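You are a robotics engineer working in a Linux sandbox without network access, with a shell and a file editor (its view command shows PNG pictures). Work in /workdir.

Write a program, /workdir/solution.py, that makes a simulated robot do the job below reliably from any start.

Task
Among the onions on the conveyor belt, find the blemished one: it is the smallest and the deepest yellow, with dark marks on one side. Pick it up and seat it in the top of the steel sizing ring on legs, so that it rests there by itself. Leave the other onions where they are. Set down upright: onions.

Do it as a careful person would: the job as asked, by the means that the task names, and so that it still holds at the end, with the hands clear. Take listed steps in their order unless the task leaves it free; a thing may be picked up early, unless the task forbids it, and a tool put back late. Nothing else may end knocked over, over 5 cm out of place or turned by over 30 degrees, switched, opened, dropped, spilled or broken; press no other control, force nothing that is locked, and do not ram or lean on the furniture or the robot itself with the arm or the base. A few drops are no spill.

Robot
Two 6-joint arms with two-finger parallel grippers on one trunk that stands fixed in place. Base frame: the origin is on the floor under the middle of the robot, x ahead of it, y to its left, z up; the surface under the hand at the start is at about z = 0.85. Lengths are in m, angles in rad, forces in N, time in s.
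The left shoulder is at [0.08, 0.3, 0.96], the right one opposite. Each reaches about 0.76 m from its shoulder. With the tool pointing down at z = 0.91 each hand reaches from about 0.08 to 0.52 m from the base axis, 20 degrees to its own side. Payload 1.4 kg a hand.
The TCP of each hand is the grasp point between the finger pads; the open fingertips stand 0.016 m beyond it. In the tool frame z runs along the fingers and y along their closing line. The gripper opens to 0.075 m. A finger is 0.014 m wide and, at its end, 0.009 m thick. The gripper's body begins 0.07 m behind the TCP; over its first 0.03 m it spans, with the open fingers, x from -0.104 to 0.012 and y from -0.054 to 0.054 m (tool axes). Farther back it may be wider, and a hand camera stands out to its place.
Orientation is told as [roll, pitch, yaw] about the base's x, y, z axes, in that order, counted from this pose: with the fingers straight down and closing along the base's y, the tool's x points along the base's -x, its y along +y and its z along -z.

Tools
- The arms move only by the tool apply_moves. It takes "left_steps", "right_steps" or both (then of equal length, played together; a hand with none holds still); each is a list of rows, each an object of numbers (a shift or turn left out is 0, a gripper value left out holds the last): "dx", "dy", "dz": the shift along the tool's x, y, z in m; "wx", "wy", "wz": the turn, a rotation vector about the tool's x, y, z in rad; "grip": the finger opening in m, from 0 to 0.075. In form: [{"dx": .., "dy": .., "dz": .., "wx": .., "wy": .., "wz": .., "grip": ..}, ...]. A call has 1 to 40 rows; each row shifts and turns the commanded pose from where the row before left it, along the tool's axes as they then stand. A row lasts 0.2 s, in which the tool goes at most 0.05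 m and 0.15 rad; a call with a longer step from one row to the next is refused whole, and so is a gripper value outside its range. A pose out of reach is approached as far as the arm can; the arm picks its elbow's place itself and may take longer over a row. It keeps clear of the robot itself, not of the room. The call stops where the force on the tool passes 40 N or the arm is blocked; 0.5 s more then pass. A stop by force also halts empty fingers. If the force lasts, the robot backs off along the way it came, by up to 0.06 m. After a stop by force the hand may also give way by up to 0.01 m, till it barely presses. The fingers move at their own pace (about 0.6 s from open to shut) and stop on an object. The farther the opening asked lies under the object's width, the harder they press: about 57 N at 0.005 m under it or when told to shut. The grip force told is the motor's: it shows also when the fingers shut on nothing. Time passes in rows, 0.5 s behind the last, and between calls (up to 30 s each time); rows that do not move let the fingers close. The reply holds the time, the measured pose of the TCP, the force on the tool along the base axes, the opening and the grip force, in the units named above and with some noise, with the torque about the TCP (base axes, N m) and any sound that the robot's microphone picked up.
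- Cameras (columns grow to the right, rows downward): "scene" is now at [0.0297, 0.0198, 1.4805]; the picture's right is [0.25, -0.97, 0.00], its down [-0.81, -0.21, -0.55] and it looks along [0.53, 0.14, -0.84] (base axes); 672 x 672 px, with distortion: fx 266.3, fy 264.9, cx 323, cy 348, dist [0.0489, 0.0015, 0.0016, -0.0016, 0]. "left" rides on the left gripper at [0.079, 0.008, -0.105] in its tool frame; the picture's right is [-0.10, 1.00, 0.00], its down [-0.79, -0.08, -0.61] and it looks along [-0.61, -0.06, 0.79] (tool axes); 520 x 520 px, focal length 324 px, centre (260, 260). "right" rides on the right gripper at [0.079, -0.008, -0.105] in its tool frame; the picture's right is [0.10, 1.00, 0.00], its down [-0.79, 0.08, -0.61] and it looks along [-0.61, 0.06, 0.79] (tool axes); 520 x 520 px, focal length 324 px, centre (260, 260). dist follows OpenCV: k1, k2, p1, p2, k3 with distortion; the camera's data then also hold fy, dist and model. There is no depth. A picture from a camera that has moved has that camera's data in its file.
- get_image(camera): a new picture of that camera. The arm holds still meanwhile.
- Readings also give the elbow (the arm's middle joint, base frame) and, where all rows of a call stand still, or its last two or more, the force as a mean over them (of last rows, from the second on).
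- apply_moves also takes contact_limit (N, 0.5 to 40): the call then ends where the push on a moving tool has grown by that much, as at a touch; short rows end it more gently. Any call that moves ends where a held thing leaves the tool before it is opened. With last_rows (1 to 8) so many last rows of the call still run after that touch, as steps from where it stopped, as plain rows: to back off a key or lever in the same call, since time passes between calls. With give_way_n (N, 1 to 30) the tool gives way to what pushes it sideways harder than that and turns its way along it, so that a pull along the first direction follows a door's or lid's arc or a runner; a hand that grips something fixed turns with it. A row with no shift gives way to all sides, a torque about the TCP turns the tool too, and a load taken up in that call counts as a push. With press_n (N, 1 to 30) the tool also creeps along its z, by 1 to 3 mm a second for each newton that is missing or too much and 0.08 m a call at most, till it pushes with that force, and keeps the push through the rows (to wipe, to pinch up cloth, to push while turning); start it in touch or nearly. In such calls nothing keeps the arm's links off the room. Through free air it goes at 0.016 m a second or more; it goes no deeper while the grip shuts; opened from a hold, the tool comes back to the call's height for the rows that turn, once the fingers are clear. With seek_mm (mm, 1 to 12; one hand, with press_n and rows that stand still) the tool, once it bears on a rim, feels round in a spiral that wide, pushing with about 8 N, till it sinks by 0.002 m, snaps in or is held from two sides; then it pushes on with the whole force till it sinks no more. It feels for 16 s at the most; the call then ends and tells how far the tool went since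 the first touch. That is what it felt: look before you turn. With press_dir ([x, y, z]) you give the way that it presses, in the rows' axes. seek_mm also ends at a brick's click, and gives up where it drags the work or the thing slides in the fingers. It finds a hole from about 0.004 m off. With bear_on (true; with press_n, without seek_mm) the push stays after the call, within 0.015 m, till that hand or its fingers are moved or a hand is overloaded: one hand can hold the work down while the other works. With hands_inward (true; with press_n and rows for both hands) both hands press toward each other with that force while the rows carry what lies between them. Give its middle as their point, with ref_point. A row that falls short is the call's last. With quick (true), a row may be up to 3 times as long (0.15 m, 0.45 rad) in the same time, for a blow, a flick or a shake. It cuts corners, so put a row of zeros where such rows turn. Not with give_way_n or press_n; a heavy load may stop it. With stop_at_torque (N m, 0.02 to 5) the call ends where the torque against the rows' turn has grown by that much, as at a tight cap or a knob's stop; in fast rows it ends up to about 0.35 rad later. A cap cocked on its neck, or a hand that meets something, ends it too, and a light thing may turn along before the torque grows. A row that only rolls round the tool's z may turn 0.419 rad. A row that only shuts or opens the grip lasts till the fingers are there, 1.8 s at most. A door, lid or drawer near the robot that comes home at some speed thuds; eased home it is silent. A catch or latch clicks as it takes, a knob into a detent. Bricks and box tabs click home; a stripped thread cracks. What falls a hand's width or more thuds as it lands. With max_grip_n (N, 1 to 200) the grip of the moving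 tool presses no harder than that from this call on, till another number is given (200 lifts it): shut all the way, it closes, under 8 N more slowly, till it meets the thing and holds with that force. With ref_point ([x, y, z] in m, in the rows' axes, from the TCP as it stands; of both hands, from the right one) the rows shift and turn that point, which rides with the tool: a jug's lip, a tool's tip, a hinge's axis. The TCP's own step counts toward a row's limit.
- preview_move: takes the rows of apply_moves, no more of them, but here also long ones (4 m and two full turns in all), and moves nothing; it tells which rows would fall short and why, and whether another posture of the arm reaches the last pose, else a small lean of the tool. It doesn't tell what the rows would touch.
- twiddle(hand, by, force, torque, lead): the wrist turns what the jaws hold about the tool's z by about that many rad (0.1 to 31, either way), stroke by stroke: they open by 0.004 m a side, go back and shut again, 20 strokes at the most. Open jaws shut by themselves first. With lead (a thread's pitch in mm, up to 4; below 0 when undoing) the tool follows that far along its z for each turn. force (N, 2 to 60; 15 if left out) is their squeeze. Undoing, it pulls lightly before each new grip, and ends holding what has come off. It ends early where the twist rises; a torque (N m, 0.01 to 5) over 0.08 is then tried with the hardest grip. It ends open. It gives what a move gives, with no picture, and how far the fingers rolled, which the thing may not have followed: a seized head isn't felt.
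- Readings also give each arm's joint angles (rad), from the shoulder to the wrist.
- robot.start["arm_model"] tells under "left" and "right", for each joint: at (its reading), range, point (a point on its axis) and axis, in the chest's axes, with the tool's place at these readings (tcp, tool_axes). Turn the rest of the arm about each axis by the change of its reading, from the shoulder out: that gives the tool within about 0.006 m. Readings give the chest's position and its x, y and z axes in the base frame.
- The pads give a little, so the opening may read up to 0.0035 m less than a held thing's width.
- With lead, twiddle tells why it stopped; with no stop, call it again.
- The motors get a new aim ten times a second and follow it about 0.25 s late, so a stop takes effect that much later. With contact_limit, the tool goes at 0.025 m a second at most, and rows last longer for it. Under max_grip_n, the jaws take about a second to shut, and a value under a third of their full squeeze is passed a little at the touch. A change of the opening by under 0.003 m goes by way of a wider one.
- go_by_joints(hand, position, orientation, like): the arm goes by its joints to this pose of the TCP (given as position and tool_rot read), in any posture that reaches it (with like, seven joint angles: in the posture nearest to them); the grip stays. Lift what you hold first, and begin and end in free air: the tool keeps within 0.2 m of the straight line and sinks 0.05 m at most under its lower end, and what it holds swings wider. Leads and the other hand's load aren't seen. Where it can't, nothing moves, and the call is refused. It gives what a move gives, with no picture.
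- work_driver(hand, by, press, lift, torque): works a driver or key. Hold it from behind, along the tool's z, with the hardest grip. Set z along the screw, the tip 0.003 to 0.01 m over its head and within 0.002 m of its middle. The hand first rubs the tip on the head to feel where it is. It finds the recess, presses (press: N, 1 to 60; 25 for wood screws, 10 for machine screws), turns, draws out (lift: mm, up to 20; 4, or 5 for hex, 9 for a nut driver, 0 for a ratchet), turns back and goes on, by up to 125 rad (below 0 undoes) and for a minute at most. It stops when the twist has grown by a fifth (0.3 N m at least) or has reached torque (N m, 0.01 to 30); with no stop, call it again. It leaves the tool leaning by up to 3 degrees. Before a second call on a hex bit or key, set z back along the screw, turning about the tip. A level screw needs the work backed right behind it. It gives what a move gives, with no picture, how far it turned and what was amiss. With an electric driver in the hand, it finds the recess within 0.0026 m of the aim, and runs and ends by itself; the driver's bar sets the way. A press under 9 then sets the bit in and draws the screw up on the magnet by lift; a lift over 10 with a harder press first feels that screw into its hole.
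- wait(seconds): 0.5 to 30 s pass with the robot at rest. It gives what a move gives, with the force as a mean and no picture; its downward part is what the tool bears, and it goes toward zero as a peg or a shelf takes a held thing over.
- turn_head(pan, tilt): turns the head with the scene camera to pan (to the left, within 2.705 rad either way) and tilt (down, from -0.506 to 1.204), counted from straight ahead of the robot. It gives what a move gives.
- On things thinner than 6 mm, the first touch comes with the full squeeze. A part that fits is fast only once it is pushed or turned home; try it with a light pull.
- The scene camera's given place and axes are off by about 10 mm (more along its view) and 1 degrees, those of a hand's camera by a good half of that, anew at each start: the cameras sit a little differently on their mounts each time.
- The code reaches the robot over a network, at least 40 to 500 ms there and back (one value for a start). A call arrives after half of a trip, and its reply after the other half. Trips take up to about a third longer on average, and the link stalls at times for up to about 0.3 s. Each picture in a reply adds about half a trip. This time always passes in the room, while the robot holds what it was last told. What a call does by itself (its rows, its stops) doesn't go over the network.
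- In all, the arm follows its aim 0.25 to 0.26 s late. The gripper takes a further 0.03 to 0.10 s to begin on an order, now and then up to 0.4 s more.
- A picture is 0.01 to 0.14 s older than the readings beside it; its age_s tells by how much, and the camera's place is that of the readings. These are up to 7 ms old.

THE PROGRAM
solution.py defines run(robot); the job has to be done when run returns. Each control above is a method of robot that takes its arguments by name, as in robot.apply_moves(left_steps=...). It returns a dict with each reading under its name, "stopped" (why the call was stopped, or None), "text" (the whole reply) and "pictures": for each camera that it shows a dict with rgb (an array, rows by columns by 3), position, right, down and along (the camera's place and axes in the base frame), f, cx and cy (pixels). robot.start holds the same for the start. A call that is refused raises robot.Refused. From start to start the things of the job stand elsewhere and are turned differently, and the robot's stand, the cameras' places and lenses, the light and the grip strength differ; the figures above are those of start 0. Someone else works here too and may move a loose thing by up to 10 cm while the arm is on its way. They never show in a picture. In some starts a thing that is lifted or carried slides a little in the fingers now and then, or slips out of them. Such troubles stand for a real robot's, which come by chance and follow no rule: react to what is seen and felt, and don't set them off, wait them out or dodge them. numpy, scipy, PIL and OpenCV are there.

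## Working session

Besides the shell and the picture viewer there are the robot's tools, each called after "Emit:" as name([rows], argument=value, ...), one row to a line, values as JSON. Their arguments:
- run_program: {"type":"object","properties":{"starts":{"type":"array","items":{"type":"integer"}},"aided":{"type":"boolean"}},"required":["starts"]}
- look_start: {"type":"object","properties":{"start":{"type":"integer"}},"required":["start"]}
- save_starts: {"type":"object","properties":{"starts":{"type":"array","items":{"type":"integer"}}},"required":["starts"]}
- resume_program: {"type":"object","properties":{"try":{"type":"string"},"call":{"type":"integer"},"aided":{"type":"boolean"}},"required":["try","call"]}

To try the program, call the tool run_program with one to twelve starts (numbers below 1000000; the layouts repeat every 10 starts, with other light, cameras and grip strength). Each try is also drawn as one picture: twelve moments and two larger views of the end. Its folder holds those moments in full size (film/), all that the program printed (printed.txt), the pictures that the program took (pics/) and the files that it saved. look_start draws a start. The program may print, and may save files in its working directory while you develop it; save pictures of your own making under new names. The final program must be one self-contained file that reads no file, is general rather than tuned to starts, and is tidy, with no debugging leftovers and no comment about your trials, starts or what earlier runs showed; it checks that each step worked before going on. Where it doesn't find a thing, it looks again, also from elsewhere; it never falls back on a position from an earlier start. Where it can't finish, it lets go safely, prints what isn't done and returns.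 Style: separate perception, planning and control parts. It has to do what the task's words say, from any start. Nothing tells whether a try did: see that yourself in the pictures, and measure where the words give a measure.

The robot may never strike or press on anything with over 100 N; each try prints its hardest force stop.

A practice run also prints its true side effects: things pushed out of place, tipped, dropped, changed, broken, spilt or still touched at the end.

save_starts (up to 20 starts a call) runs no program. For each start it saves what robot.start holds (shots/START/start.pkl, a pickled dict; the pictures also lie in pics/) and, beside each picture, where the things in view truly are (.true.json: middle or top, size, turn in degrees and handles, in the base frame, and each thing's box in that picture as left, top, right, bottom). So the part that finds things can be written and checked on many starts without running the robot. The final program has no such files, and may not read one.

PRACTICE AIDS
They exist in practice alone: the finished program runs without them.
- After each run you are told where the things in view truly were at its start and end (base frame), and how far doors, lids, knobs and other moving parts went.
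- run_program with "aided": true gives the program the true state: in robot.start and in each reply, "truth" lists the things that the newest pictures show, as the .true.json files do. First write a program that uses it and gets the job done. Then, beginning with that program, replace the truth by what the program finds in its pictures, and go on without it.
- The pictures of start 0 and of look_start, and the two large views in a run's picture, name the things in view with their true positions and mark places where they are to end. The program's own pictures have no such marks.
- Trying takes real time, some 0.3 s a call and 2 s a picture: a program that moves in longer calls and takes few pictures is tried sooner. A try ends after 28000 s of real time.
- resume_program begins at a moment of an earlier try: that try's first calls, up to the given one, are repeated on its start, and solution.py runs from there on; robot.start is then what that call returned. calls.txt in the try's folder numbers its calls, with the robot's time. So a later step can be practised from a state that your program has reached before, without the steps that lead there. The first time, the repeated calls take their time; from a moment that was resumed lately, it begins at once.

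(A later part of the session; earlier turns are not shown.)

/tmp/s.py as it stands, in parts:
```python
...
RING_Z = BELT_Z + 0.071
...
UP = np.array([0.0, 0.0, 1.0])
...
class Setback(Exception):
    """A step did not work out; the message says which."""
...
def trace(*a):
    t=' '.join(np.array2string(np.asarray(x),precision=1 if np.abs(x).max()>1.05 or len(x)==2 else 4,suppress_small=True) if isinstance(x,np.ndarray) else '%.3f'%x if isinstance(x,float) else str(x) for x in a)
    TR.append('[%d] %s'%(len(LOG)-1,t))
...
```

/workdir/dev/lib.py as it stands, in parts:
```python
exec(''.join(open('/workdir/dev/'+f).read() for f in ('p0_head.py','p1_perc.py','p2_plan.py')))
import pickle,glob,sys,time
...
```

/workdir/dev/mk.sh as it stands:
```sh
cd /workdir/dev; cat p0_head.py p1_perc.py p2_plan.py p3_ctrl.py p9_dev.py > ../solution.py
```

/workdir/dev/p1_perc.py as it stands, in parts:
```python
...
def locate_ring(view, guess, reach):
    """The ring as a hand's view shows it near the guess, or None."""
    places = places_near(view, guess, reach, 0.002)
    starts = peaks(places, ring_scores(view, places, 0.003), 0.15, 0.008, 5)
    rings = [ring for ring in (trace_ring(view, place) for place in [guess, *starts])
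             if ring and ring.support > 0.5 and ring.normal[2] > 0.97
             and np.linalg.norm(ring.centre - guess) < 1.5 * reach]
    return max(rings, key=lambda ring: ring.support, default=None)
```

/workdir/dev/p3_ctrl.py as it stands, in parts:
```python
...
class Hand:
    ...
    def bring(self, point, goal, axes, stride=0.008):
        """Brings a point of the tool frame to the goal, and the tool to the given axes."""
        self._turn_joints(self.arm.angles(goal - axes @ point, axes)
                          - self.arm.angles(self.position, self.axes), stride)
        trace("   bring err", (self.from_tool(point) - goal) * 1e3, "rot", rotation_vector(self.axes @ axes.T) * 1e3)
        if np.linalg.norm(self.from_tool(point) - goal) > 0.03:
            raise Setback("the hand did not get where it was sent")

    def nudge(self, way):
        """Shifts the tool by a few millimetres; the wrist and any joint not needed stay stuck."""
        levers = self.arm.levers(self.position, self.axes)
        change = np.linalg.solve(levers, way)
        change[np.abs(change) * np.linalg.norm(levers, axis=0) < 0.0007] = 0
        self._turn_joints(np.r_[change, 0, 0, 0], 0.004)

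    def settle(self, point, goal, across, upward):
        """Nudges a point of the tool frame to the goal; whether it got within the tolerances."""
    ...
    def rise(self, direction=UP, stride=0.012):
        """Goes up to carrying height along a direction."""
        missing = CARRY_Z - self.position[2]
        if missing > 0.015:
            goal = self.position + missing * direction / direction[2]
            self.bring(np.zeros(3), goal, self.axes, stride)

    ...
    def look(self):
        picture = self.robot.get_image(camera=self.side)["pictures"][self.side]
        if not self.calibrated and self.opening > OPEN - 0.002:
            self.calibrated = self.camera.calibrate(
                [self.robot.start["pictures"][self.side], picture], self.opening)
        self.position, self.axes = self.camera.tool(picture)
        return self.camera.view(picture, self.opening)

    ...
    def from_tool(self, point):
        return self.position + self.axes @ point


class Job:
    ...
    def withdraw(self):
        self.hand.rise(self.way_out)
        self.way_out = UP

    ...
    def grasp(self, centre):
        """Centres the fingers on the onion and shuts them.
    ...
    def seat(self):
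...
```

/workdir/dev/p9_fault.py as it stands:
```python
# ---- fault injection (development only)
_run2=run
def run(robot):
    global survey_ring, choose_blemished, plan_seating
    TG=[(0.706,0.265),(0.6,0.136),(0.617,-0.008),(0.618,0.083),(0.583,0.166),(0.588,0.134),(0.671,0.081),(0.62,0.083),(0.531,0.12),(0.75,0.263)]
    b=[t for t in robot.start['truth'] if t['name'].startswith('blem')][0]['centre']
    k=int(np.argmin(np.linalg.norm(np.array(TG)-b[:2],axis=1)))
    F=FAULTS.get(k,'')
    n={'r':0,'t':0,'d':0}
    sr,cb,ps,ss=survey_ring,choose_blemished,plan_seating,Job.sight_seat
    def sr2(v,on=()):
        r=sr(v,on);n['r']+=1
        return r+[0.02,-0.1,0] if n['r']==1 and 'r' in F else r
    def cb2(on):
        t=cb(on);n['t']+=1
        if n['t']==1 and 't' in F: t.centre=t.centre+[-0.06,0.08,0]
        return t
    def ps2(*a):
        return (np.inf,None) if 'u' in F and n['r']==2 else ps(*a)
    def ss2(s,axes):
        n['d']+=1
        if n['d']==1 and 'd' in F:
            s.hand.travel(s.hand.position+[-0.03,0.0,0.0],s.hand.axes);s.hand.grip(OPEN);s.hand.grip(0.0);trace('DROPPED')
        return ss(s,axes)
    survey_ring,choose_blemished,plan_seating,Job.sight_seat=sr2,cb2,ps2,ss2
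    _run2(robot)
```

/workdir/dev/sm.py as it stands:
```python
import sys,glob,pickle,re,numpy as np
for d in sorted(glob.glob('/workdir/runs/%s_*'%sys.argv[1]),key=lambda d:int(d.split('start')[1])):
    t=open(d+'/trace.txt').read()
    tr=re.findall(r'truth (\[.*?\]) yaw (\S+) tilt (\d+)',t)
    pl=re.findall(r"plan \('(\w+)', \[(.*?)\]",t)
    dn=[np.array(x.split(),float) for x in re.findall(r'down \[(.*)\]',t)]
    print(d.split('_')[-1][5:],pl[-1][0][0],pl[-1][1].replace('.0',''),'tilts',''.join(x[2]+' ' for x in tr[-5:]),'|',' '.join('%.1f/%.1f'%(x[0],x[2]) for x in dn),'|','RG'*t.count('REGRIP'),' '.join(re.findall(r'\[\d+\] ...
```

```bash
cd /workdir/dev; cat p3_ctrl.py
```

```text
# ----------------------------------------------------------------- control

GRIP_FORCE = 30.0
JOINT_SLACK = np.array([2.0, 8.0, 5.0, 5.0, 4.0, 4.0]) / 1000     # lead that overcomes friction


class Hand:
    """One arm with its gripper and camera.

    The joints are soft and stick, so the tool rests up to a centimetre off its
    command.  Coarse moves just aim the command; fine ones go by the readings and
    take up each joint's slack.
    """

    def __init__(self, robot, side):
        self.robot, self.side = robot, side
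        self.arm = Kinematics(robot.start, side)
        self.camera = HandCamera(robot.start, side)
        self.calibrated = False
        self.position, self.axes = self.command = tool_pose(robot.start, side)
        self.opening = robot.start[side + "_gripper_width"]
        self.lead = np.zeros(6)     # of each joint's command, within its slack

    def _play(self, rows, **options):
        for first in range(0, len(rows), 40):
            try:
                reading = self.robot.apply_moves(
                    **{self.side + "_steps": rows[first:first + 40]}, **options)
            except self.robot.Refused as refusal:
                self.command = self.position, self.axes
                raise Setback(f"a move was refused: {refusal}") from refusal
            self.position, self.axes = tool_pose(reading, self.side)
            self.opening = reading[self.side + "_gripper_width"]
            if reading["stopped"]:
                self.command = self.position, self.axes
                raise Setback(f"a move was stopped: {reading['stopped']}")

    def travel(self, goal, goal_axes, stride=0.03):
        """Takes the command to a pose in a straight line, starting and ending gently."""
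        position, axes = self.command
        turn = rotation_vector(axes.T @ goal_axes)
        count = 3 + int(max(np.linalg.norm(goal - position) / stride, np.linalg.norm(turn) / 0.1))
        shares = np.r_[0.5, np.ones(count - 2), 0.5] / (count - 1)
        rows = []
        for share in shares:
            step = share * np.r_[(goal - position) @ axes, turn]
            rows.append(dict(zip(("dx", "dy", "dz", "wx", "wy", "wz"), map(float, step))))
            axes = axes @ rotation(share * turn)
        change = self.arm.angles(goal, goal_axes) - self.arm.angles(*self.command)
        self.lead = np.clip(self.lead + change, -JOINT_SLACK, JOINT_SLACK)
        self.command = goal, goal_axes
        self._play(rows)

    def _turn_joints(self, change, stride):
        slack = np.where(change != 0, np.sign(change) * JOINT_SLACK - self.lead, 0)
        self.travel(*self.arm.pose(self.arm.angles(*self.command) + change + slack), stride)

    def bring(self, point, goal, axes, stride=0.008):
        """Brings a point of the tool frame to the goal, and the tool to the given axes."""
        self._turn_joints(self.arm.angles(goal - axes @ point, axes)
                          - self.arm.angles(self.position, self.axes), stride)
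        trace("   bring err", (self.from_tool(point) - goal) * 1e3, "rot", rotation_vector(self.axes @ axes.T) * 1e3)
        if np.linalg.norm(self.from_tool(point) - goal) > 0.03:
            raise Setback("the hand did not get where it was sent")

    def nudge(self, way):
        """Shifts the tool by a few millimetres; the wrist and any joint not needed stay stuck."""
        levers = self.arm.levers(self.position, self.axes)
        change = np.linalg.solve(levers, way)
        change[np.abs(change) * np.linalg.norm(levers, axis=0) < 0.0007] = 0
        self._turn_joints(np.r_[change, 0, 0, 0], 0.004)

    def settle(self, point, goal, across, upward):
        """Nudges a point of the tool frame to the goal; whether it got within the tolerances."""
        for tries_left in range(8, -1, -1):
            miss = goal - self.from_tool(point)
            trace("   miss", miss * 1e3)
            if np.linalg.norm(miss[:2]) < across and abs(miss[2]) < upward:
                return True
            if tries_left:
                self.nudge(0.8 * miss)
        return False

    def rise(self, direction=UP, stride=0.012):
        """Goes up to carrying height along a direction."""
        missing = CARRY_Z - self.position[2]
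        if missing > 0.015:
            goal = self.position + missing * direction / direction[2]
            self.bring(np.zeros(3), goal, self.axes, stride)

    def park(self):
        position, axes = parking_pose(self.side)
        if np.linalg.norm(self.position - position) > 0.03:
            self.rise(stride=0.03)
            self.travel(position, axes, stride=0.04)

    def grip(self, opening):
        self._play([{"grip": opening}, {}], max_grip_n=GRIP_FORCE)

    def holds_onion(self):
        return 1.5 * ONION_RADIUS < self.opening < OPEN - 0.003

    def look(self):
        picture = self.robot.get_image(camera=self.side)["pictures"][self.side]
        if not self.calibrated and self.opening > OPEN - 0.002:
            self.calibrated = self.camera.calibrate(
                [self.robot.start["pictures"][self.side], picture], self.opening)
        self.position, self.axes = self.camera.tool(picture)
        return self.camera.view(picture, self.opening)

    def to_tool(self, point):
        return (point - self.position) @ self.axes

    def from_tool(self, point):
        return self.position + self.axes @ point


class Job:
    """The steps of the job; each checks its result and raises Setback if that is amiss."""

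    ATTEMPTS = 8

    def __init__(self, robot):
        self.robot = robot
        self.hands = {side: Hand(robot, side) for side in ("left", "right")}
        self.hand = self.hands["left"]
        self.scene = None           # as the head camera has it
        self.offset = np.zeros(3)   # from the head camera's places to the hand's
        self.plan = None
        self.way_out = UP           # how the hand can leave the place where it is
        self.source = None          # where the onion was picked up
        self.held = None            # its middle in the tool frame while it is in the hand
        self.released = False       # whether it was last let go in the ring

    def run(self):
        """Whether the job got done."""
        for _ in range(self.ATTEMPTS):
            try:
                if self.held is None:
                    self.clear_hands()
                    if self.is_seated():
                        return True
                    self.survey()
                    self.pick()
                else:
                    self.find_ring_again()
                self.seat()
            except Setback as setback:
                print(f"Setback: {setback}.")
                trace("SETBACK", setback)
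        return self.wind_up()

    def wind_up(self):
        """Ends with empty hands, clear of the belt; whether the onion is seated by then."""
        for _ in range(3):
            try:
                if self.held is not None:
                    self.put_back()
                self.clear_hands()
                return self.is_seated()
            except Setback as setback:
                print(f"Setback: {setback}.")
        return False

    # Looking.

    def head_views(self):
        for pan, tilt in ((0.0, 0.85), (0.4, 0.8), (-0.4, 0.8)):
            self.robot.turn_head(pan=pan, tilt=tilt)
            yield View(self.robot.get_image(camera="scene")["pictures"]["scene"])

    def survey(self):
        """Finds the onions and the ring with the head camera, and chooses the hand."""
        for view in self.head_views():
            onions = survey_onions(view)
            target, ring = choose_blemished(onions), survey_ring(view, onions)
            if target is not None and ring is not None:
                break
        else:
            raise Setback("the blemished onion or the ring is not in sight")
        self.scene = Scene(target.centre, [onion for onion in onions if onion is not target], ring)
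        self.released = False
        plan = make_plan({side: hand.arm for side, hand in self.hands.items()}, self.hand_scene())
        trace("plan", show(plan), self.scene.target, ring)
        nearer = "left" if target.centre[1] > 0 else "right"
        self.hand = self.hands[plan.side if plan else nearer]

    def hand_scene(self):
        return self.scene.shifted(self.offset)

    def is_seated(self):
        return self.released and any(
            shows_seated(view, self.scene.ring) for view in self.head_views())

    def sight_target(self):
        """Finds the surveyed onion with the hand's camera, from above the belt."""
        for pose in onion_lookouts(self.hand.arm, self.scene.target):
            self.hand.travel(*pose)
            centre, newcomers = recognise_target(self.hand.look(), self.scene)
            trace("sighted", centre, len(newcomers))
            if centre is not None:
                self.scene.others += newcomers
                self.offset = (centre - self.scene.target) * [1, 1, 0]
                return centre
        raise Setback("the hand's camera does not show the onion where the head's did")

    def find_target(self, guess, reach):
        onions = locate_onions(self.hand.look(), guess, reach)
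        if not onions:
            raise Setback("the onion is not where it should be")
        trace("onion", onions[0].centre, self.hand.to_tool(onions[0].centre) * 1e3, onions[0].depth_of_yellow, onions[0].support)
        return onions[0].centre

    def watch_load(self):
        """Looks where the onion sits in the fingers; returns the view with it masked out."""
        hand = self.hand
        view = hand.look()
        if not hand.holds_onion():
            self.held = None
            raise Setback("the onion is not in the fingers")
        onions = locate_onions(view, hand.from_tool(self.held), 0.015)
        if onions and onions[0].support > 0.7:
            self.held = hand.to_tool(onions[0].centre)
        trace("held", self.held * 1e3, hand.opening, onions and onions[0].support)
        view.hide_ball(hand.from_tool(self.held), 1.06 * ONION_RADIUS)
        return view

    def look_for_seat(self, guess, reach):
        """Where the onion's middle is to rest, or None if the ring is not near the guess.

        The ring's level plane corrects the lean in the hand's readings.
        """
        ring = locate_ring(self.watch_load(), guess - SEAT_HEIGHT * UP, reach)
        if ring is None:
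            return None
        onion = self.hand.from_tool(self.held)
        centre = onion + rotation(np.cross(ring.normal, UP)) @ (ring.centre - onion)
        trace("ring", centre, np.degrees(ring.normal[:2]), ring.support, "gap", (onion - centre) * 1e3)
        return centre + SEAT_HEIGHT * UP

    def sight_seat(self, axes):
        """Carries the onion toward the ring, and finds that with the hand's camera."""
        ring = self.hand_scene().ring
        for place in ring_lookouts(ring, self.plan.place_heading, self.plan.tilt):
            self.hand.travel(place - axes @ self.held, axes, stride=0.02)
            seat = self.look_for_seat(ring + SEAT_HEIGHT * UP, 0.04)
            if seat is not None:
                return seat
        raise Setback("the hand's camera does not show the ring where the head's did")

    def find_seat(self, guess):
        seat = self.look_for_seat(guess, 0.015)
        if seat is None:
            raise Setback("the ring is no longer where it was")
        return seat

    def find_ring_again(self):
        """Takes the load aside, finds the ring with the head camera and plans the seating anew."""
        hand, plan = self.hand, self.plan
        self.watch_load()
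        self.withdraw()
        hand.travel(*waiting_pose(hand.arm, plan.tilt), stride=0.02)
        for view in self.head_views():
            ring = survey_ring(view, survey_onions(view))
            if ring is not None:
                break
        else:
            raise Setback("the ring is not in sight")
        self.scene.ring = ring
        heading = plan_seating(hand.arm, plan.tilt, self.hand_scene())[1]
        trace("again", ring, heading)
        if heading is None:
            self.put_back()
            raise Setback("the ring is out of reach with this grasp")
        plan.place_heading = heading

    # Handling.

    def withdraw(self):
        self.hand.rise(self.way_out)
        self.way_out = UP

    def clear_hands(self):
        if self.hand.opening < OPEN - 0.002:
            self.hand.grip(OPEN)
        self.withdraw()
        for hand in self.hands.values():
            hand.park()

    def pick(self):
        hand = self.hand
        centre = self.sight_target()
        self.plan = plan = make_plan({hand.side: hand.arm}, self.hand_scene())
        trace("plan", show(self.plan), len(self.scene.others))
        if plan is None:
            raise Setback("the hand has no room to take the onion to the ring")
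        axes, back = attitude(plan.pick_heading, plan.tilt), way_back(plan.pick_heading, plan.tilt)
        hand.travel(centre - axes @ GRASP_POINT + 0.095 * back / back[2], axes)
        centre = self.find_target(centre, 0.02)
        self.way_out = back
        for distance in (0.06, 0.035, 0.01):
            hand.bring(GRASP_POINT, centre + distance * back, axes)
            centre = self.find_target(centre, 0.012)
        self.grasp(centre)
        self.withdraw()
        self.watch_load()

    def grasp(self, centre):
        """Centres the fingers on the onion and shuts them.

        A grip that is too high or low is taken anew: the onion could slip from
        the one, and with the other the fingertips would meet the ring.
        """
        hand = self.hand
        for tries_left in (2, 1, 0):
            hand.settle(GRASP_POINT, centre, 0.0025, 0.002)
            centre = self.find_target(centre, 0.012)
            if not hand.settle(GRASP_POINT, centre, 0.004, 0.003):
                raise Setback("the fingers do not get round the onion")
            self.source, self.offset = centre, (centre - self.scene.target) * [1, 1, 0]
            hand.grip(0.0)
            self.held = hand.to_tool(centre)
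            self.watch_load()
            if not tries_left or abs(hand.axes[2] @ (self.held - GRASP_POINT)) < 0.0035:
                return
            trace("REGRIP")
            self.let_go()

    def let_go(self):
        self.held = None
        self.hand.grip(OPEN)

    def seat(self):
        hand = self.hand
        axes = attitude(self.plan.place_heading, self.plan.tilt)
        seat = self.sight_seat(axes)
        hand.bring(self.held, seat + 0.048 * UP, axes)
        seat = self.find_seat(seat)
        hand.bring(self.held, seat + 0.028 * UP, axes)
        seat = self.land(seat, ahead(self.plan.place_heading))
        self.released = True
        self.let_go()
        hand.rise(stride=0.008)
        onion = self.find_target(seat, 0.012)
        trace("final", (onion - seat) * 1e3)

    def land(self, seat, outward):
        """Lowers the onion on to the near side of the wire, and eases it outward till it is in.

        Let go beside the seat, it would roll into it and end up leaning.  Returns the seat.
        """
        hand = self.hand
        frame = np.array([outward, np.cross(UP, outward), UP])  # DEV
        short = -0.0045 * outward
        hand.settle(self.held, seat + short + 0.018 * UP, 0.002, 0.003)
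        closer = self.find_seat(seat)
        if np.linalg.norm(closer - seat) < 0.004:   # nearly edge-on, the ring's fit can go astray
            seat = closer
        if not any(hand.settle(self.held, seat + short + 0.011 * UP, across, 0.003)
                   for across in (0.0012, 0.0025)):
            raise Setback("the onion does not come to lie over the ring")
        trace("   start", frame @ (hand.from_tool(self.held) - seat) * 1e3)
        hand.nudge((seat - hand.from_tool(self.held) - 0.003) * UP)
        heights = [np.inf, np.inf]
        for _ in range(7):
            trace("   down", frame @ (hand.from_tool(self.held) - seat) * 1e3)
            heights.append((hand.from_tool(self.held) - seat)[2])
            if heights[-1] < 0 or heights[-1] > heights[-3] - 0.0004:
                break
            hand.nudge(0.0013 * outward - 0.001 * UP)
        hand.look()  # DEV
        if heights[-1] > 0.007:
            raise Setback("the onion does not sink into the ring")
        return seat

    def put_back(self):
        """Sets the onion down on the belt, where it came from if that place is free."""
        hand, plan = self.hand, self.plan
        spot, heading = (plan_set_down(hand.arm, self.source, plan.tilt, self.hand_scene())
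                         or (self.source, plan.pick_heading))
        axes, back = attitude(heading, plan.tilt), way_back(heading, plan.tilt)
        self.watch_load()
        self.withdraw()
        hand.travel(spot - axes @ self.held + 0.11 * back / back[2], axes, stride=0.02)
        self.way_out = back
        hand.bring(self.held, spot + 0.02 * back, axes)
        hand.settle(self.held, spot, 0.004, 0.002)
        hand.look()  # DEV
        self.let_go()


def run(robot):
    if Job(robot).run():
        print("Done: the blemished onion rests in the ring.")
    else:
        print("Not done: the blemished onion is not seated in the ring.")
```

```bash
cd /workdir/dev; python - <<'E'
s=open('p3_ctrl.py').read()
old=s[s.index("    def settle(self"):s.index("    def rise(self")]
new='''    def settle(self, point, goal, across, upward):
        """Nudges a point of the tool frame to the goal; whether it got within the tolerances.

        It gives up where the tool does not follow, rather than press on what is in the way.
        """
        aim = self.from_tool(point)
        for tries_left in range(8, -1, -1):
            miss = goal - self.from_tool(point)
            trace("   miss", miss * 1e3, "lag", float(np.linalg.norm(aim - self.from_tool(point)) * 1e3))
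            if np.linalg.norm(miss[:2]) < across and abs(miss[2]) < upward:
                return True
            if not tries_left or np.linalg.norm(aim - self.from_tool(point)) > 0.012:
                return False
            self.nudge(0.8 * miss)
            aim = aim + 0.8 * miss

    def sink(self, point, floor, step, most):
        """Nudges a point by step till it sinks no more or is down at floor; its height over that."""
        heights = [np.inf, np.inf, self.from_tool(point)[2] - floor]
        while len(heights) - 3 < most and 0 < heights[-1] < heights[-3] + 0.4 * step[2]:
            self.nudge(step)
            heights.append(self.from_tool(point)[2] - floor)
        trace("   sink", np.array(heights[2:] + [9e-3]) * 1e3)
        return heights[-1]

'''
s=s.replace(old,new)
old=s[s.index("        heights = [np.inf, np.inf]\n"):s.index("        return seat\n\n    def put_back")]
new='''        height = hand.sink(self.held, seat[2], 0.0013 * outward - 0.001 * UP, 7)
        trace("   down", frame @ (hand.from_tool(self.held) - seat) * 1e3)
        hand.look()  # DEV
        if height > 0.007:
            raise Setback("the onion does not sink into the ring")
'''
s=s.replace(old,new)
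s=s.replace('''        hand.bring(self.held, spot + 0.02 * back, axes)
        hand.settle(self.held, spot, 0.004, 0.002)
''','''        hand.bring(self.held, spot + 0.025 * back, axes)
        hand.sink(self.held, spot[2] - 0.02, -0.003 * back, 16)
''')
open('p3_ctrl.py','w').write(s)
s=open('p1_perc.py').read()
s=s.replace('''             if ring and ring.support > 0.5 and ring.normal[2] > 0.97
             and np.linalg''','''             if ring and ring.support > 0.5 and ring.normal[2] > 0.97
             and abs(ring.centre[2] - RING_Z) < 0.022
             and np.linalg''')
open('p1_perc.py','w').write(s)
E
grep -h " ring \[0" ../runs/01[234]*/trace.txt | grep -v truth | awk '{print $5}' | tr -d ']' | sort -n | awk '{a[NR]=$1} END{print NR; for(i=1;i<=6;i++) printf "%s ",a[i]; print ""; for(i=NR-6;i<=NR;i++) printf "%s ",a[i]}'; echo; cat ../runs/014_start124/trace.txt | cut -c1-170 | sed -n 1,200p | grep -n -A25 "again" | head -60
```

```text
48
0.9187 0.9187 0.9188 0.919 0.9191 0.9193 
0.928 0.9281 0.9282 0.9286 0.929 0.9292 0.9319 
40:[33] again [0.574  0.0335 0.921 ] None
41-[34]       truth [0.517, 0.374, 0.974] yaw 94.000 tilt 2 ring [[0.561, 0.036, 0.886]] [0]
42-[34] held [ 2.9 -0.2  7.9] 0.064 0.947
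43-[36]    bring err [ 2.1 -2.   3.7] rot [ -7.   -2.7 -11.2]
44-[36]    miss [  2.8  -6.2 -21.3]
45-[37]    miss [ -1.3  -1.7 -11.2]
46-[38]    miss [ -4.5  -0.4 -11. ]
47-[39]    miss [ -6.9   0.6 -10.3]
48-[40]    miss [-7.6  1.9 -9.6]
49-[41]    miss [-6.9  1.7 -9.3]
50-[42]    miss [-6.4  1.6 -9.2]
51-[43]    miss [-5.9  1.7 -8.9]
52-[44]    miss [-5.5  1.8 -7.9]
53-[45]       truth [0.589, 0.164, 0.883] yaw 24.000 tilt 3 ring [[0.561, 0.036, 0.886]] [0]
54-[46] STOP stopped in row 2 (left hand): the force on the tool passed its limit at 40 N (the readings are from after the stop); the commanded pose is now the measured one
55-[46] SETBACK a move was stopped: stopped in row 2 (left hand): the force on the tool passed its limit at 40 N (the readings are from after the stop); the commanded pose i
56-[47]    bring err [-0.3 -2.4 -2.1] rot [ 8.5 24.2 -1.5]
57-[50]       truth [0.579, 0.138, 0.882] yaw 19.000 tilt 34 ring [] []
58-[50] plan ('left', [56.0, -77.0, -26.0], 0.5) [0.5911 0.1216 0.8826] [0.574  0.0335 0.921 ]
59-[52]       truth [0.579, 0.138, 0.882] yaw 19.000 tilt 34 ring [[0.561, 0.036, 0.886]] [0]
60-[52] sighted [0.5747 0.1356 0.8798] 0
61-[52] plan ('left', [54.0, -78.0, -27.0], 0.48) 6
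62-[54]       truth [0.579, 0.138, 0.882] yaw 19.000 tilt 34 ring [[0.561, 0.036, 0.886]] [0]
63-[54] onion [0.5794 0.143  0.8862] [44.1  8.7 97.1] 0.320 0.994
64-[55]    bring err [0.4 2.2 1.2] rot [-1.5 -0.3  0.4]
65-[56]       truth [0.579, 0.138, 0.882] yaw 19.000 tilt 34 ring [[0.561, 0.036, 0.886]] [0]
```

```bash
cd /workdir/dev; grep -h "\] ring \[" ../runs/*/trace.txt | sed 's/.*\] ring \[//; s/\].*//' | awk '{print $3}' | sort -n | awk '{a[NR]=$1} END{print NR; for(i=1;i<=8;i++) printf "%s ",a[i]; print ""; for(i=NR-10;i<=NR;i++) printf "%s ",a[i]}'; echo; sed -n 1,40p ../runs/014_start124/trace.txt | cut -c1-150; grep -h FAULTS ../solution.py | tail -1
```

```text
154
0.9145 0.9151 0.917 0.9177 0.9181 0.9187 0.9187 0.9188 
0.9282 0.9284 0.9285 0.9286 0.9286 0.9286 0.9287 0.929 0.9292 0.9319 0.9529 
[1]    bring err [-1.1  0.  -0.4] rot [-0.  4.  0.]
[3]    bring err [-1.  -1.2 -0.2] rot [-0.  5.  3.]
[6]       truth [0.583, 0.166, 0.882] yaw 73.000 tilt 0 ring [] []
[6] plan ('left', [54.0, -16.0, -34.0], 0.23) [0.5952 0.1477 0.8827] [ 0.594  -0.0665  0.921 ]
[8]       truth [0.583, 0.166, 0.882] yaw 73.000 tilt 0 ring [[0.561, 0.036, 0.886]] [0]
[8] sighted [0.5787 0.1623 0.8804] 0
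[8] plan ('left', [52.0, -15.0, -34.0], 0.14) 6
[10]       truth [0.583, 0.166, 0.882] yaw 73.000 tilt 0 ring [[0.561, 0.036, 0.886]] [0]
[10] onion [0.5826 0.168  0.8794] [ 38.8   7.8 106.7] 0.358 0.993
[11]    bring err [-1.1  0.9  1.5] rot [ 5.7 -7.2 -1. ]
[12]       truth [0.583, 0.166, 0.882] yaw 73.000 tilt 0 ring [[0.561, 0.036, 0.886]] [0]
[12] onion [0.5829 0.1682 0.8791] [25.  -0.8 63.5] 0.348 0.943
[13]    bring err [-0.5  0.6 -3.2] rot [4.6 7.6 2.7]
[14]       truth [0.583, 0.166, 0.882] yaw 73.000 tilt 0 ring [[0.561, 0.036, 0.886]] [0]
[14] onion [0.5835 0.1673 0.879 ] [10.7 -1.  37.8] 0.333 0.813
[15]    bring err [ 0.7966 -0.7823  0.4338] rot [ 0.9  3.5 -2.5]
[16]       truth [0.583, 0.166, 0.882] yaw 73.000 tilt 0 ring [[0.561, 0.036, 0.886]] [0]
[16] onion [0.5843 0.1658 0.8786] [ 4.7 -0.6 16. ] 0.287 0.875
[16]    miss [ 4.7 -1.8 -9.9]
[17]    miss [ 1.1 -1.2 -2.3]
[18]    miss [-0.965   0.3588 -0.9188]
[19]       truth [0.583, 0.166, 0.882] yaw 73.000 tilt 0 ring [[0.561, 0.036, 0.886]] [0]
[19] onion [0.5841 0.1657 0.8785] [ 1.6 -0.1  6.1] 0.261 0.909
[19]    miss [-0.9  0.1 -1.3]
[21]       truth [0.583, 0.166, 0.882] yaw 72.000 tilt 0 ring [[0.561, 0.036, 0.886]] [0]
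[21] held [ 1.5 -0.3  6.3] 0.064 0.896
[22]    bring err [ -7.5   3.3 -18.8] rot [14.7 55.8 -2. ]
[23]       truth [0.518, 0.182, 0.969] yaw 72.000 tilt 3 ring [[0.561, 0.036, 0.886]] [0]
[23] held [ 2.  -0.3  5.8] 0.064 0.889
[25]       truth [0.544, -0.021, 0.994] yaw 54.000 tilt 2 ring [[0.561, 0.036, 0.886]] [0]
[25] held [ 1.9 -0.4  5.2] 0.064 0.975
[27]       truth [0.513, -0.001, 0.985] yaw 54.000 tilt 3 ring [[0.561, 0.036, 0.886]] [0]
[27] held [ 2.  -0.3  5. ] 0.064 0.986
[29]       truth [0.57, -0.039, 0.993] yaw 54.000 tilt 2 ring [[0.561, 0.036, 0.886]] [0]
[29] held [ 1.9 -0.3  5.2] 0.064 0.977
[29] SETBACK the hand's camera does not show the ring where the head's did
[30]       truth [0.57, -0.039, 0.993] yaw 54.000 tilt 2 ring [[0.561, 0.036, 0.886]] [0]
[30] held [ 1.9 -0.3  5.1] 0.064 0.978
[33]       truth [0.518, 0.374, 0.974] yaw 94.000 tilt 2 ring [[0.561, 0.036, 0.886]] [0]
[33] again [0.574  0.0335 0.921 ] None
FAULTS={1:'r',2:'t',4:'ru',8:'d',0:'d',9:'ru'}
```

```bash
cd /workdir/dev; python - <<'E'
s=open('p3_ctrl.py').read()
s=s.replace('''spot + 0.025 * back, axes)
        hand.sink(self.held, spot[2] - 0.02, -0.003 * back, 16)''','''spot + 0.03 * back, axes)
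        hand.sink(self.held, spot[2] - 0.015, -0.003 * back, 18)''')
open('p3_ctrl.py','w').write(s)
E
sh mk.sh; cat p9_fault.py >> ../solution.py; echo "FAULTS={1:'ru',4:'ru',8:'ru',9:'ru'}" >> ../solution.py; python -c "import ast;ast.parse(open('../solution.py').read())"
```

```text
(no output)
```

Emit:
run_program(starts=[124,121,128,129], aided=true)

```text
start 124: the program ran to its end; ended at 159 s after 95 calls; force stops 0; side effects: none; picture: runs/015_start124/film.png
truly, at the start (base frame, m): blemished onion middle [0.583, 0.166, 0.882], turned 73.0 degrees; small sizing ring top [0.56, 0.05, 0.915], turned 0.0 degrees; onion middle [0.624, -0.29, 0.883], turned 0.0 degrees; onion middle [0.678, 0.22, 0.885], turned 0.0 degrees; small sizing ring middle [0.561, 0.036, 0.886], turned 0.0 degrees; onion middle [0.766, -0.304, 0.886], turned 0.0 degrees; onion middle [0.758, -0.383, 0.881], turned 0.0 degrees; onion middle [0.809, 0.173, 0.881], turned 0.0 degrees; onion middle [0.765, 0.074, 0.887], turned 0.0 degrees
truly, at the end (base frame, m): blemished onion middle [0.559, 0.051, 0.939], turned 57.0 degrees; small sizing ring top [0.56, 0.05, 0.915], turned 0.0 degrees; onion middle [0.624, -0.29, 0.883], turned 0.0 degrees
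Setback: the hand's camera does not show the ring where the head's did.
Setback: the ring is out of reach with this grasp.
Done: the blemished onion rests in the ring.

start 121: the program ran to its end; ended at 141 s after 91 calls; force stops 0; side effects: none; picture: runs/015_start121/film.png
truly, at the start (base frame, m): blemished onion middle [0.6, 0.136, 0.882], turned -7.0 degrees; small sizing ring top [0.51, 0.05, 0.915], turned 0.0 degrees; onion middle [0.574, -0.29, 0.883], turned 0.0 degrees; onion middle [0.628, 0.22, 0.885], turned 0.0 degrees; small sizing ring middle [0.511, 0.036, 0.886], turned 0.0 degrees; onion middle [0.716, -0.304, 0.886], turned 0.0 degrees; onion middle [0.759, 0.173, 0.881], turned 0.0 degrees; onion middle [0.715, 0.074, 0.887], turned 0.0 degrees
truly, at the end (base frame, m): blemished onion middle [0.51, 0.051, 0.94], turned -108.0 degrees; small sizing ring top [0.51, 0.05, 0.915], turned 0.0 degrees; onion middle [0.574, -0.29, 0.883], turned 0.0 degrees; onion middle [0.629, 0.222, 0.885], turned 0.0 degrees; small sizing ring middle [0.511, 0.036, 0.886], turned 0.0 degrees
Setback: the hand's camera does not show the ring where the head's did.
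Setback: the ring is out of reach with this grasp.
Done: the blemished onion rests in the ring.

start 128: the program ran to its end; ended at 156 s after 84 calls; force stops 0; side effects: none; picture: runs/015_start128/film.png
truly, at the start (base frame, m): blemished onion middle [0.531, 0.12, 0.882], turned 78.0 degrees; small sizing ring top [0.51, 0.0, 0.915], turned 0.0 degrees; onion middle [0.574, -0.34, 0.883], turned 0.0 degrees; onion middle [0.628, 0.17, 0.885], turned 0.0 degrees; small sizing ring middle [0.511, -0.014, 0.886], turned 0.0 degrees; onion middle [0.716, -0.354, 0.886], turned 0.0 degrees; onion middle [0.759, 0.123, 0.881], turned 0.0 degrees; onion middle [0.715, 0.024, 0.887], turned 0.0 degrees
truly, at the end (base frame, m): blemished onion middle [0.505, -0.004, 0.939], turned 59.0 degrees; small sizing ring top [0.507, -0.006, 0.915], turned 2.0 degrees; onion middle [0.574, -0.34, 0.883], turned 0.0 degrees; onion middle [0.628, 0.17, 0.885], turned 0.0 degrees; onion middle [0.708, -0.433, 0.881], turned 0.0 degrees
Setback: the hand's camera does not show the ring where the head's did.
Setback: the ring is out of reach with this grasp.
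Done: the blemished onion rests in the ring.

start 129: the program ran to its end; ended at 158 s after 91 calls; force stops 0; side effects: none; picture: runs/015_start129/film.png
truly, at the start (base frame, m): blemished onion middle [0.75, 0.263, 0.882], turned -151.0 degrees; small sizing ring top [0.51, 0.05, 0.915], turned 0.0 degrees; onion middle [0.574, -0.29, 0.883], turned 0.0 degrees; onion middle [0.628, 0.22, 0.885], turned 0.0 degrees; small sizing ring middle [0.511, 0.036, 0.886], turned 0.0 degrees; onion middle [0.716, -0.304, 0.886], turned 0.0 degrees; onion middle [0.708, -0.383, 0.881], turned 0.0 degrees; onion middle [0.759, 0.173, 0.881], turned 0.0 degrees; onion middle [0.715, 0.074, 0.887], turned 0.0 degrees
truly, at the end (base frame, m): blemished onion middle [0.51, 0.048, 0.939], turned -171.0 degrees; small sizing ring top [0.51, 0.05, 0.915], turned 0.0 degrees; onion middle [0.574, -0.29, 0.883], turned 0.0 degrees; onion middle [0.628, 0.22, 0.885], turned 0.0 degrees; small sizing ring middle [0.511, 0.036, 0.886], turned 0.0 degrees
Setback: the hand's camera does not show the ring where the head's did.
Setback: the ring is out of reach with this grasp.
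Done: the blemished onion rests in the ring.
```

```bash
cd /workdir/dev; python sm.py 015; for s in 128 121; do grep -A60 "again" ../runs/015_start$s/trace.txt | grep -v "^.[0-9]*.    miss" | cut -c1-170 | head -14; echo; done; tail -22 ../runs/015_start128/trace.txt | cut -c1-150
```

```text
121 l 40, 19, -28 tilts 32 31 30 30 30  | -3.0/2.5 |  [30] SETBACK the hand's camera does not show the ring where the head's did [49] SETBACK the ring is out of reach with this grasp Done
124 l 48, -60, -27 tilts 2 0 1 1 1  | 0.8/1.3 | RG [33] SETBACK the hand's camera does not show the ring where the head's did [54] SETBACK the ring is out of reach with this grasp Done
128 l 44, -52, -34 tilts 1 1 2 1 1  | -1.2/1.3 |  [30] SETBACK the hand's camera does not show the ring where the head's did [41] SETBACK the ring is out of reach with this grasp Done
129 l 64, -8, -30 tilts 1 1 3 3 3  | 1.6/-0.1 |  [29] SETBACK the hand's camera does not show the ring where the head's did [49] SETBACK the ring is out of reach with this grasp Done
[34] again [ 0.4995 -0.014   0.921 ] None
[35]       truth [0.517, -0.371, 0.974] yaw 26.000 tilt 1 ring [[0.508, -0.02, 0.886]] [0]
[35] held [-1.5  0.1  3.7] 0.061 0.927
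[37]    bring err [-1.9 -0.4 -3.2] rot [-8.9 11.6 -5.9]
[39]    sink [38.1 40.  39.   9. ]
[40]       truth [0.521, 0.12, 0.907] yaw 42.000 tilt 2 ring [[0.508, -0.02, 0.886]] [0]
[41] SETBACK the ring is out of reach with this grasp
[42]    bring err [ 3.1 -1.3 -5. ] rot [-3.6 -0.4 -8.8]
[45]       truth [0.522, 0.119, 0.882] yaw 42.000 tilt 0 ring [] []
[45] plan ('left', [44.0, -51.0, -34.0], 0.12) [0.5112 0.1065 0.8816] [ 0.5    -0.0135  0.921 ]
[47]       truth [0.522, 0.119, 0.882] yaw 42.000 tilt 0 ring [[0.508, -0.02, 0.886]] [0]
[47] sighted [0.5175 0.1144 0.8839] 0
[47] plan ('left', [44.0, -52.0, -34.0], 0.12) 6
[49]       truth [0.522, 0.119, 0.882] yaw 42.000 tilt 0 ring [[0.508, -0.02, 0.886]] [0]

[34] again [0.4995 0.057  0.921 ] None
[35]       truth [0.522, 0.374, 0.972] yaw -24.000 tilt 4 ring [[0.511, 0.036, 0.886]] [0]
[35] held [-1.2  0.5  9.3] 0.062 0.904
[37]    bring err [-2.3  1.4 -3.6] rot [ 4.7 11.7  1.9]
[47]    sink [37.7 34.6 32.5 32.1 28.3 26.  23.2 21.4 19.8 19.8 19.4  9. ]
[48]       truth [0.609, 0.136, 0.883] yaw -55.000 tilt 5 ring [[0.511, 0.036, 0.886]] [0]
[49] SETBACK the ring is out of reach with this grasp
[50]    bring err [ 3.6 -1.  -0.9] rot [-5.8 -9.5 -0.4]
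[53]       truth [0.589, 0.145, 0.882] yaw -59.000 tilt 31 ring [[0.511, 0.036, 0.886]] [0]
[53] plan ('left', [40.0, 18.0, -29.0], 0.37) [0.5751 0.1498 0.8821] [0.4995 0.0565 0.921 ]
[55]       truth [0.589, 0.145, 0.882] yaw -59.000 tilt 31 ring [[0.511, 0.036, 0.886]] [0]
[55] sighted [0.5881 0.1477 0.8908] 0
[55] plan ('left', [40.0, 19.0, -28.0], 0.35) 8
[57]       truth [0.589, 0.145, 0.882] yaw -59.000 tilt 31 ring [[0.511, 0.036, 0.886]] [0]

[65] ring [ 0.5069 -0.0055  0.9225] [0.1 0.7] 0.901 gap [-1.   1.5 64.6]
[66]    bring err [-1.7  1.  -1.6] rot [ 5.6  8.2 -3.7]
[66]    miss [-2.   1.6 -8.4] lag 0.000
[67]    miss [-1.3  2.1 -1.2] lag 2.090
[68]    miss [-1.5  0.1 -1.1] lag 2.685
[69]       truth [0.505, -0.005, 0.957] yaw 60.000 tilt 1 ring [[0.508, -0.02, 0.886]] [0]
[69] held [ 1.5 -0.5  6.5] 0.064 0.957
[69] ring [ 0.5082 -0.0042  0.9228] [0.2 0.7] 0.813 gap [-3.3  1.2 36.7]
[69]    miss [-0.5  1.3 -7.7] lag 0.000
[70]    miss [ 0.9  0.8 -3.8] lag 2.497
[71]    miss [ 1.5 -0.1  0.1] lag 2.679
[72]    miss [-0.8  1.9 -0.5] lag 3.078
[73]    miss [0.  0.6 1.2] lag 2.766
[73]    start [-4.2 -0.5  9.8]
[77]    sink [2.  1.  1.1 1.3 9. ]
[77]    down [-1.2 -0.2  1.3]
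[78]       truth [0.507, -0.006, 0.94] yaw 60.000 tilt 2 ring [[0.508, -0.02, 0.887]] [1]
[80]    bring err [ 4.  -1.8  2.7] rot [ -9.  -13.3   2. ]
[81]       truth [0.505, -0.004, 0.939] yaw 59.000 tilt 1 ring [[0.508, -0.02, 0.886]] [0]
[81] onion [ 0.5046 -0.0023  0.9417] [36.7 -0.8 35.2] 0.259 0.983
[81] final [-3.5  1.9  0.9]
[84]       truth [0.505, -0.004, 0.939] yaw 59.000 tilt 1 ring [] []
```

```bash
cd /workdir/dev; sed -n 1,42p ../runs/015_start128/trace.txt | cut -c1-150; grep -h lag ../runs/015*/trace.txt | awk '{print $NF}' | sort -n | tail -8 | tr '\n' ' '
```

```text
[1]    bring err [-0.5 -0.4  0.8] rot [ 0.  4. -2.]
[3]    bring err [-1.8 -0.3  0.8] rot [-2.  6.  0.]
[6]       truth [0.531, 0.12, 0.882] yaw 78.000 tilt 0 ring [] []
[6] plan ('right', [48.0, 41.0, 22.0], 0.09) [0.52   0.1068 0.8817] [ 0.523  -0.1085  0.921 ]
[8]       truth [0.531, 0.12, 0.882] yaw 78.000 tilt 0 ring [[0.511, -0.014, 0.886]] [0]
[8] sighted [0.5258 0.1262 0.8932] 0
[8] plan ('right', [52.0, 42.0, 24.0], 0.12) 6
[10]       truth [0.531, 0.12, 0.882] yaw 78.000 tilt 0 ring [[0.511, -0.014, 0.886]] [0]
[10] onion [0.5276 0.1253 0.8932] [ 34.    0.3 102.2] 0.353 0.937
[11]    bring err [-0.9 -0.5  4.9] rot [ 1.9 -5.7  7.9]
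[12]       truth [0.531, 0.12, 0.882] yaw 78.000 tilt 0 ring [[0.511, -0.014, 0.886]] [0]
[12] onion [0.5292 0.1235 0.8912] [30.1 -2.1 65.6] 0.360 0.899
[13]    bring err [-1.7 -0.7 -0.4] rot [-2.7 -1.7  0.1]
[14]       truth [0.531, 0.12, 0.882] yaw 78.000 tilt 0 ring [[0.511, -0.014, 0.886]] [0]
[14] onion [0.5308 0.1233 0.8905] [12.8 -1.9 40.5] 0.334 0.803
[15]    bring err [-0.5  1.3  0.1] rot [ 0.7 -2.6  1.5]
[16]       truth [0.531, 0.12, 0.882] yaw 78.000 tilt 0 ring [[0.511, -0.014, 0.886]] [0]
[16] onion [0.5303 0.1224 0.8903] [ 5.5 -2.  14.4] 0.285 0.862
[16]    miss [ 3.7  0.7 -9.5] lag 0.000
[17]    miss [ 0.1 -1.2 -3.9] lag 2.488
[18]    miss [-1.  -1.  -2.7] lag 4.728
[19]    miss [-0.5 -0.1  1.6] lag 3.322
[20]       truth [0.531, 0.12, 0.882] yaw 78.000 tilt 0 ring [[0.511, -0.014, 0.886]] [0]
[20] onion [0.5299 0.1218 0.8903] [ 0.1 -0.2  4.6] 0.256 0.921
[20]    miss [-0.7529 -0.9332  0.8228] lag 0.000
[22]       truth [0.531, 0.12, 0.882] yaw 78.000 tilt 0 ring [[0.511, -0.014, 0.886]] [0]
[22] held [-1.3  0.3  3.2] 0.061 0.970
[23]    bring err [ -1.7  -5.3 -18.1] rot [-36.4  34.9  -0.8]
[24]       truth [0.488, 0.08, 0.962] yaw 78.000 tilt 3 ring [[0.508, -0.02, 0.886]] [0]
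[24] held [-1.4  0.2  3.3] 0.061 0.953
[26]       truth [0.494, -0.108, 0.983] yaw 59.000 tilt 2 ring [[0.508, -0.02, 0.886]] [0]
[26] held [-0.5  0.7  2.8] 0.061 0.850
[28]       truth [0.458, -0.128, 0.984] yaw 59.000 tilt 2 ring [[0.508, -0.02, 0.886]] [0]
[28] held [-1.2  0.2  3.4] 0.061 0.941
[30]       truth [0.52, -0.102, 0.987] yaw 59.000 tilt 1 ring [[0.508, -0.02, 0.886]] [0]
[30] held [-1.3  0.1  3.5] 0.061 0.919
[30] SETBACK the hand's camera does not show the ring where the head's did
[31]       truth [0.52, -0.102, 0.987] yaw 59.000 tilt 1 ring [[0.508, -0.02, 0.886]] [0]
[31] held [-1.6  0.1  3.9] 0.061 0.902
[34]       truth [0.517, -0.371, 0.974] yaw 26.000 tilt 1 ring [[0.508, -0.02, 0.886]] [0]
[34] again [ 0.4995 -0.014   0.921 ] None
[35]       truth [0.517, -0.371, 0.974] yaw 26.000 tilt 1 ring [[0.508, -0.02, 0.886]] [0]
2.808 3.078 3.083 3.163 3.322 3.527 4.728 4.775 
```

```bash
cd /workdir/dev; python - <<'E'
s=open('p3_ctrl.py').read()
s=s.replace('''        hand.sink(self.held, spot[2] - 0.015, -0.003 * back, 18)''','''        hand.settle(self.held, spot + 0.012 * UP, 0.004, 0.003)
        hand.sink(self.held, spot[2] - 0.015, -0.003 * UP, 10)''')
s=s.replace('''        self.grasp(centre)
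        self.withdraw()
''','''        self.grasp(centre)
        hand.nudge(LOAD_SAG * UP)
        self.withdraw()
''')
s=s.replace('''GRIP_FORCE = 30.0
''','''GRIP_FORCE = 30.0
LOAD_SAG = 0.015                # how far the arm yields under the onion's weight
''')
open('p3_ctrl.py','w').write(s)
E
sh mk.sh; cat p9_fault.py >> ../solution.py; echo "FAULTS={1:'ru',8:'ru'}" >> ../solution.py; python -c "import ast;ast.parse(open('../solution.py').read())"
```

```text
(no output)
```

Emit:
run_program(starts=[121,128,5003,77000,91236,40002], aided=true)

```text
start 121: the program ran to its end; ended at 109 s after 63 calls; force stops 0; side effects: none; picture: runs/016_start121/film.png
truly, at the start (base frame, m): blemished onion middle [0.6, 0.136, 0.882], turned -7.0 degrees; small sizing ring top [0.51, 0.05, 0.915], turned 0.0 degrees; onion middle [0.574, -0.29, 0.883], turned 0.0 degrees; onion middle [0.628, 0.22, 0.885], turned 0.0 degrees; small sizing ring middle [0.511, 0.036, 0.886], turned 0.0 degrees; onion middle [0.716, -0.304, 0.886], turned 0.0 degrees; onion middle [0.759, 0.173, 0.881], turned 0.0 degrees; onion middle [0.715, 0.074, 0.887], turned 0.0 degrees
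truly, at the end (base frame, m): blemished onion middle [0.511, 0.051, 0.939], turned -24.0 degrees; small sizing ring top [0.51, 0.05, 0.915], turned 0.0 degrees; onion middle [0.574, -0.29, 0.883], turned 0.0 degrees; onion middle [0.628, 0.22, 0.885], turned 0.0 degrees; small sizing ring middle [0.511, 0.036, 0.886], turned 0.0 degrees
Setback: the onion is not where it should be.
Setback: the hand has no room to take the onion to the ring.
Done: the blemished onion rests in the ring.

start 128: the program ran to its end; ended at 182 s after 94 calls; force stops 0; side effects: none; picture: runs/016_start128/film.png
truly, at the start (base frame, m): blemished onion middle [0.531, 0.12, 0.882], turned 78.0 degrees; small sizing ring top [0.51, 0.0, 0.915], turned 0.0 degrees; onion middle [0.574, -0.34, 0.883], turned 0.0 degrees; onion middle [0.628, 0.17, 0.885], turned 0.0 degrees; small sizing ring middle [0.511, -0.014, 0.886], turned 0.0 degrees; onion middle [0.716, -0.354, 0.886], turned 0.0 degrees; onion middle [0.759, 0.123, 0.881], turned 0.0 degrees; onion middle [0.715, 0.024, 0.887], turned 0.0 degrees
truly, at the end (base frame, m): blemished onion middle [0.509, 0.001, 0.939], turned 55.0 degrees; small sizing ring top [0.51, 0.0, 0.915], turned 0.0 degrees; onion middle [0.574, -0.34, 0.883], turned 0.0 degrees; onion middle [0.708, -0.433, 0.881], turned 0.0 degrees; onion middle [0.628, 0.17, 0.885], turned 0.0 degrees
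Setback: the hand's camera does not show the ring where the head's did.
Setback: the ring is out of reach with this grasp.
Done: the blemished onion rests in the ring.

start 5003: the program ran to its end; ended at 75 s after 44 calls; force stops 0; side effects: none; picture: runs/016_start5003/film.png
truly, at the start (base frame, m): blemished onion middle [0.618, 0.083, 0.882], turned -8.0 degrees; small sizing ring top [0.51, 0.0, 0.915], turned 0.0 degrees; onion middle [0.574, -0.34, 0.883], turned 0.0 degrees; onion middle [0.628, 0.17, 0.885], turned 0.0 degrees; onion middle [0.716, -0.354, 0.886], turned 0.0 degrees; small sizing ring middle [0.511, -0.014, 0.886], turned 0.0 degrees; onion middle [0.759, 0.123, 0.881], turned 0.0 degrees; onion middle [0.715, 0.024, 0.887], turned 0.0 degrees
truly, at the end (base frame, m): blemished onion middle [0.511, 0.0, 0.94], turned -38.0 degrees; small sizing ring top [0.51, 0.0, 0.915], turned 0.0 degrees; onion middle [0.574, -0.34, 0.883], turned 0.0 degrees; onion middle [0.628, 0.17, 0.885], turned 0.0 degrees; onion middle [0.708, -0.433, 0.881], turned 0.0 degrees
Done: the blemished onion rests in the ring.

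start 77000: the program ran to its end; ended at 88 s after 43 calls; force stops 0; side effects: none; picture: runs/016_start77000/film.png
truly, at the start (base frame, m): blemished onion middle [0.706, 0.265, 0.882], turned 176.0 degrees; small sizing ring top [0.51, 0.0, 0.915], turned 0.0 degrees; onion middle [0.574, -0.34, 0.883], turned 0.0 degrees; onion middle [0.628, 0.17, 0.885], turned 0.0 degrees; small sizing ring middle [0.511, -0.014, 0.886], turned 0.0 degrees; onion middle [0.716, -0.354, 0.886], turned 0.0 degrees; onion middle [0.708, -0.433, 0.881], turned 0.0 degrees; onion middle [0.759, 0.123, 0.881], turned 0.0 degrees; onion middle [0.715, 0.024, 0.887], turned 0.0 degrees
truly, at the end (base frame, m): blemished onion middle [0.51, -0.001, 0.939], turned 170.0 degrees; small sizing ring top [0.51, 0.0, 0.915], turned 0.0 degrees; onion middle [0.574, -0.34, 0.883], turned 0.0 degrees; onion middle [0.628, 0.17, 0.885], turned 0.0 degrees; onion middle [0.708, -0.433, 0.881], turned 0.0 degrees
Done: the blemished onion rests in the ring.

start 91236: the program ran to its end; ended at 75 s after 45 calls; force stops 0; side effects: none; picture: runs/016_start91236/film.png
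truly, at the start (base frame, m): blemished onion middle [0.671, 0.081, 0.882], turned -91.0 degrees; small sizing ring top [0.56, 0.0, 0.915], turned 0.0 degrees; onion middle [0.624, -0.34, 0.883], turned 0.0 degrees; onion middle [0.678, 0.17, 0.885], turned 0.0 degrees; small sizing ring middle [0.561, -0.014, 0.886], turned 0.0 degrees; onion middle [0.766, -0.354, 0.886], turned 0.0 degrees; onion middle [0.758, -0.433, 0.881], turned 0.0 degrees; onion middle [0.809, 0.123, 0.881], turned 0.0 degrees
truly, at the end (base frame, m): blemished onion middle [0.561, -0.001, 0.939], turned -122.0 degrees; small sizing ring top [0.56, 0.0, 0.915], turned 0.0 degrees; onion middle [0.624, -0.34, 0.883], turned 0.0 degrees
Done: the blemished onion rests in the ring.

start 40002: the program ran to its end; ended at 76 s after 45 calls; force stops 0; side effects: none; picture: runs/016_start40002/film.png
truly, at the start (base frame, m): blemished onion middle [0.617, -0.008, 0.882], turned -100.0 degrees; small sizing ring top [0.51, -0.05, 0.915], turned 0.0 degrees; onion middle [0.574, -0.39, 0.883], turned 0.0 degrees; small sizing ring middle [0.511, -0.064, 0.886], turned 0.0 degrees; onion middle [0.628, 0.12, 0.885], turned 0.0 degrees; onion middle [0.716, -0.404, 0.886], turned 0.0 degrees; onion middle [0.708, -0.483, 0.881], turned 0.0 degrees; onion middle [0.715, -0.026, 0.887], turned 0.0 degrees; onion middle [0.759, 0.073, 0.881], turned 0.0 degrees
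truly, at the end (base frame, m): blemished onion middle [0.512, -0.05, 0.94], turned -75.0 degrees; small sizing ring top [0.51, -0.05, 0.915], turned 0.0 degrees; onion middle [0.574, -0.39, 0.883], turned 0.0 degrees; small sizing ring middle [0.511, -0.064, 0.886], turned 0.0 degrees
Done: the blemished onion rests in the ring.
```

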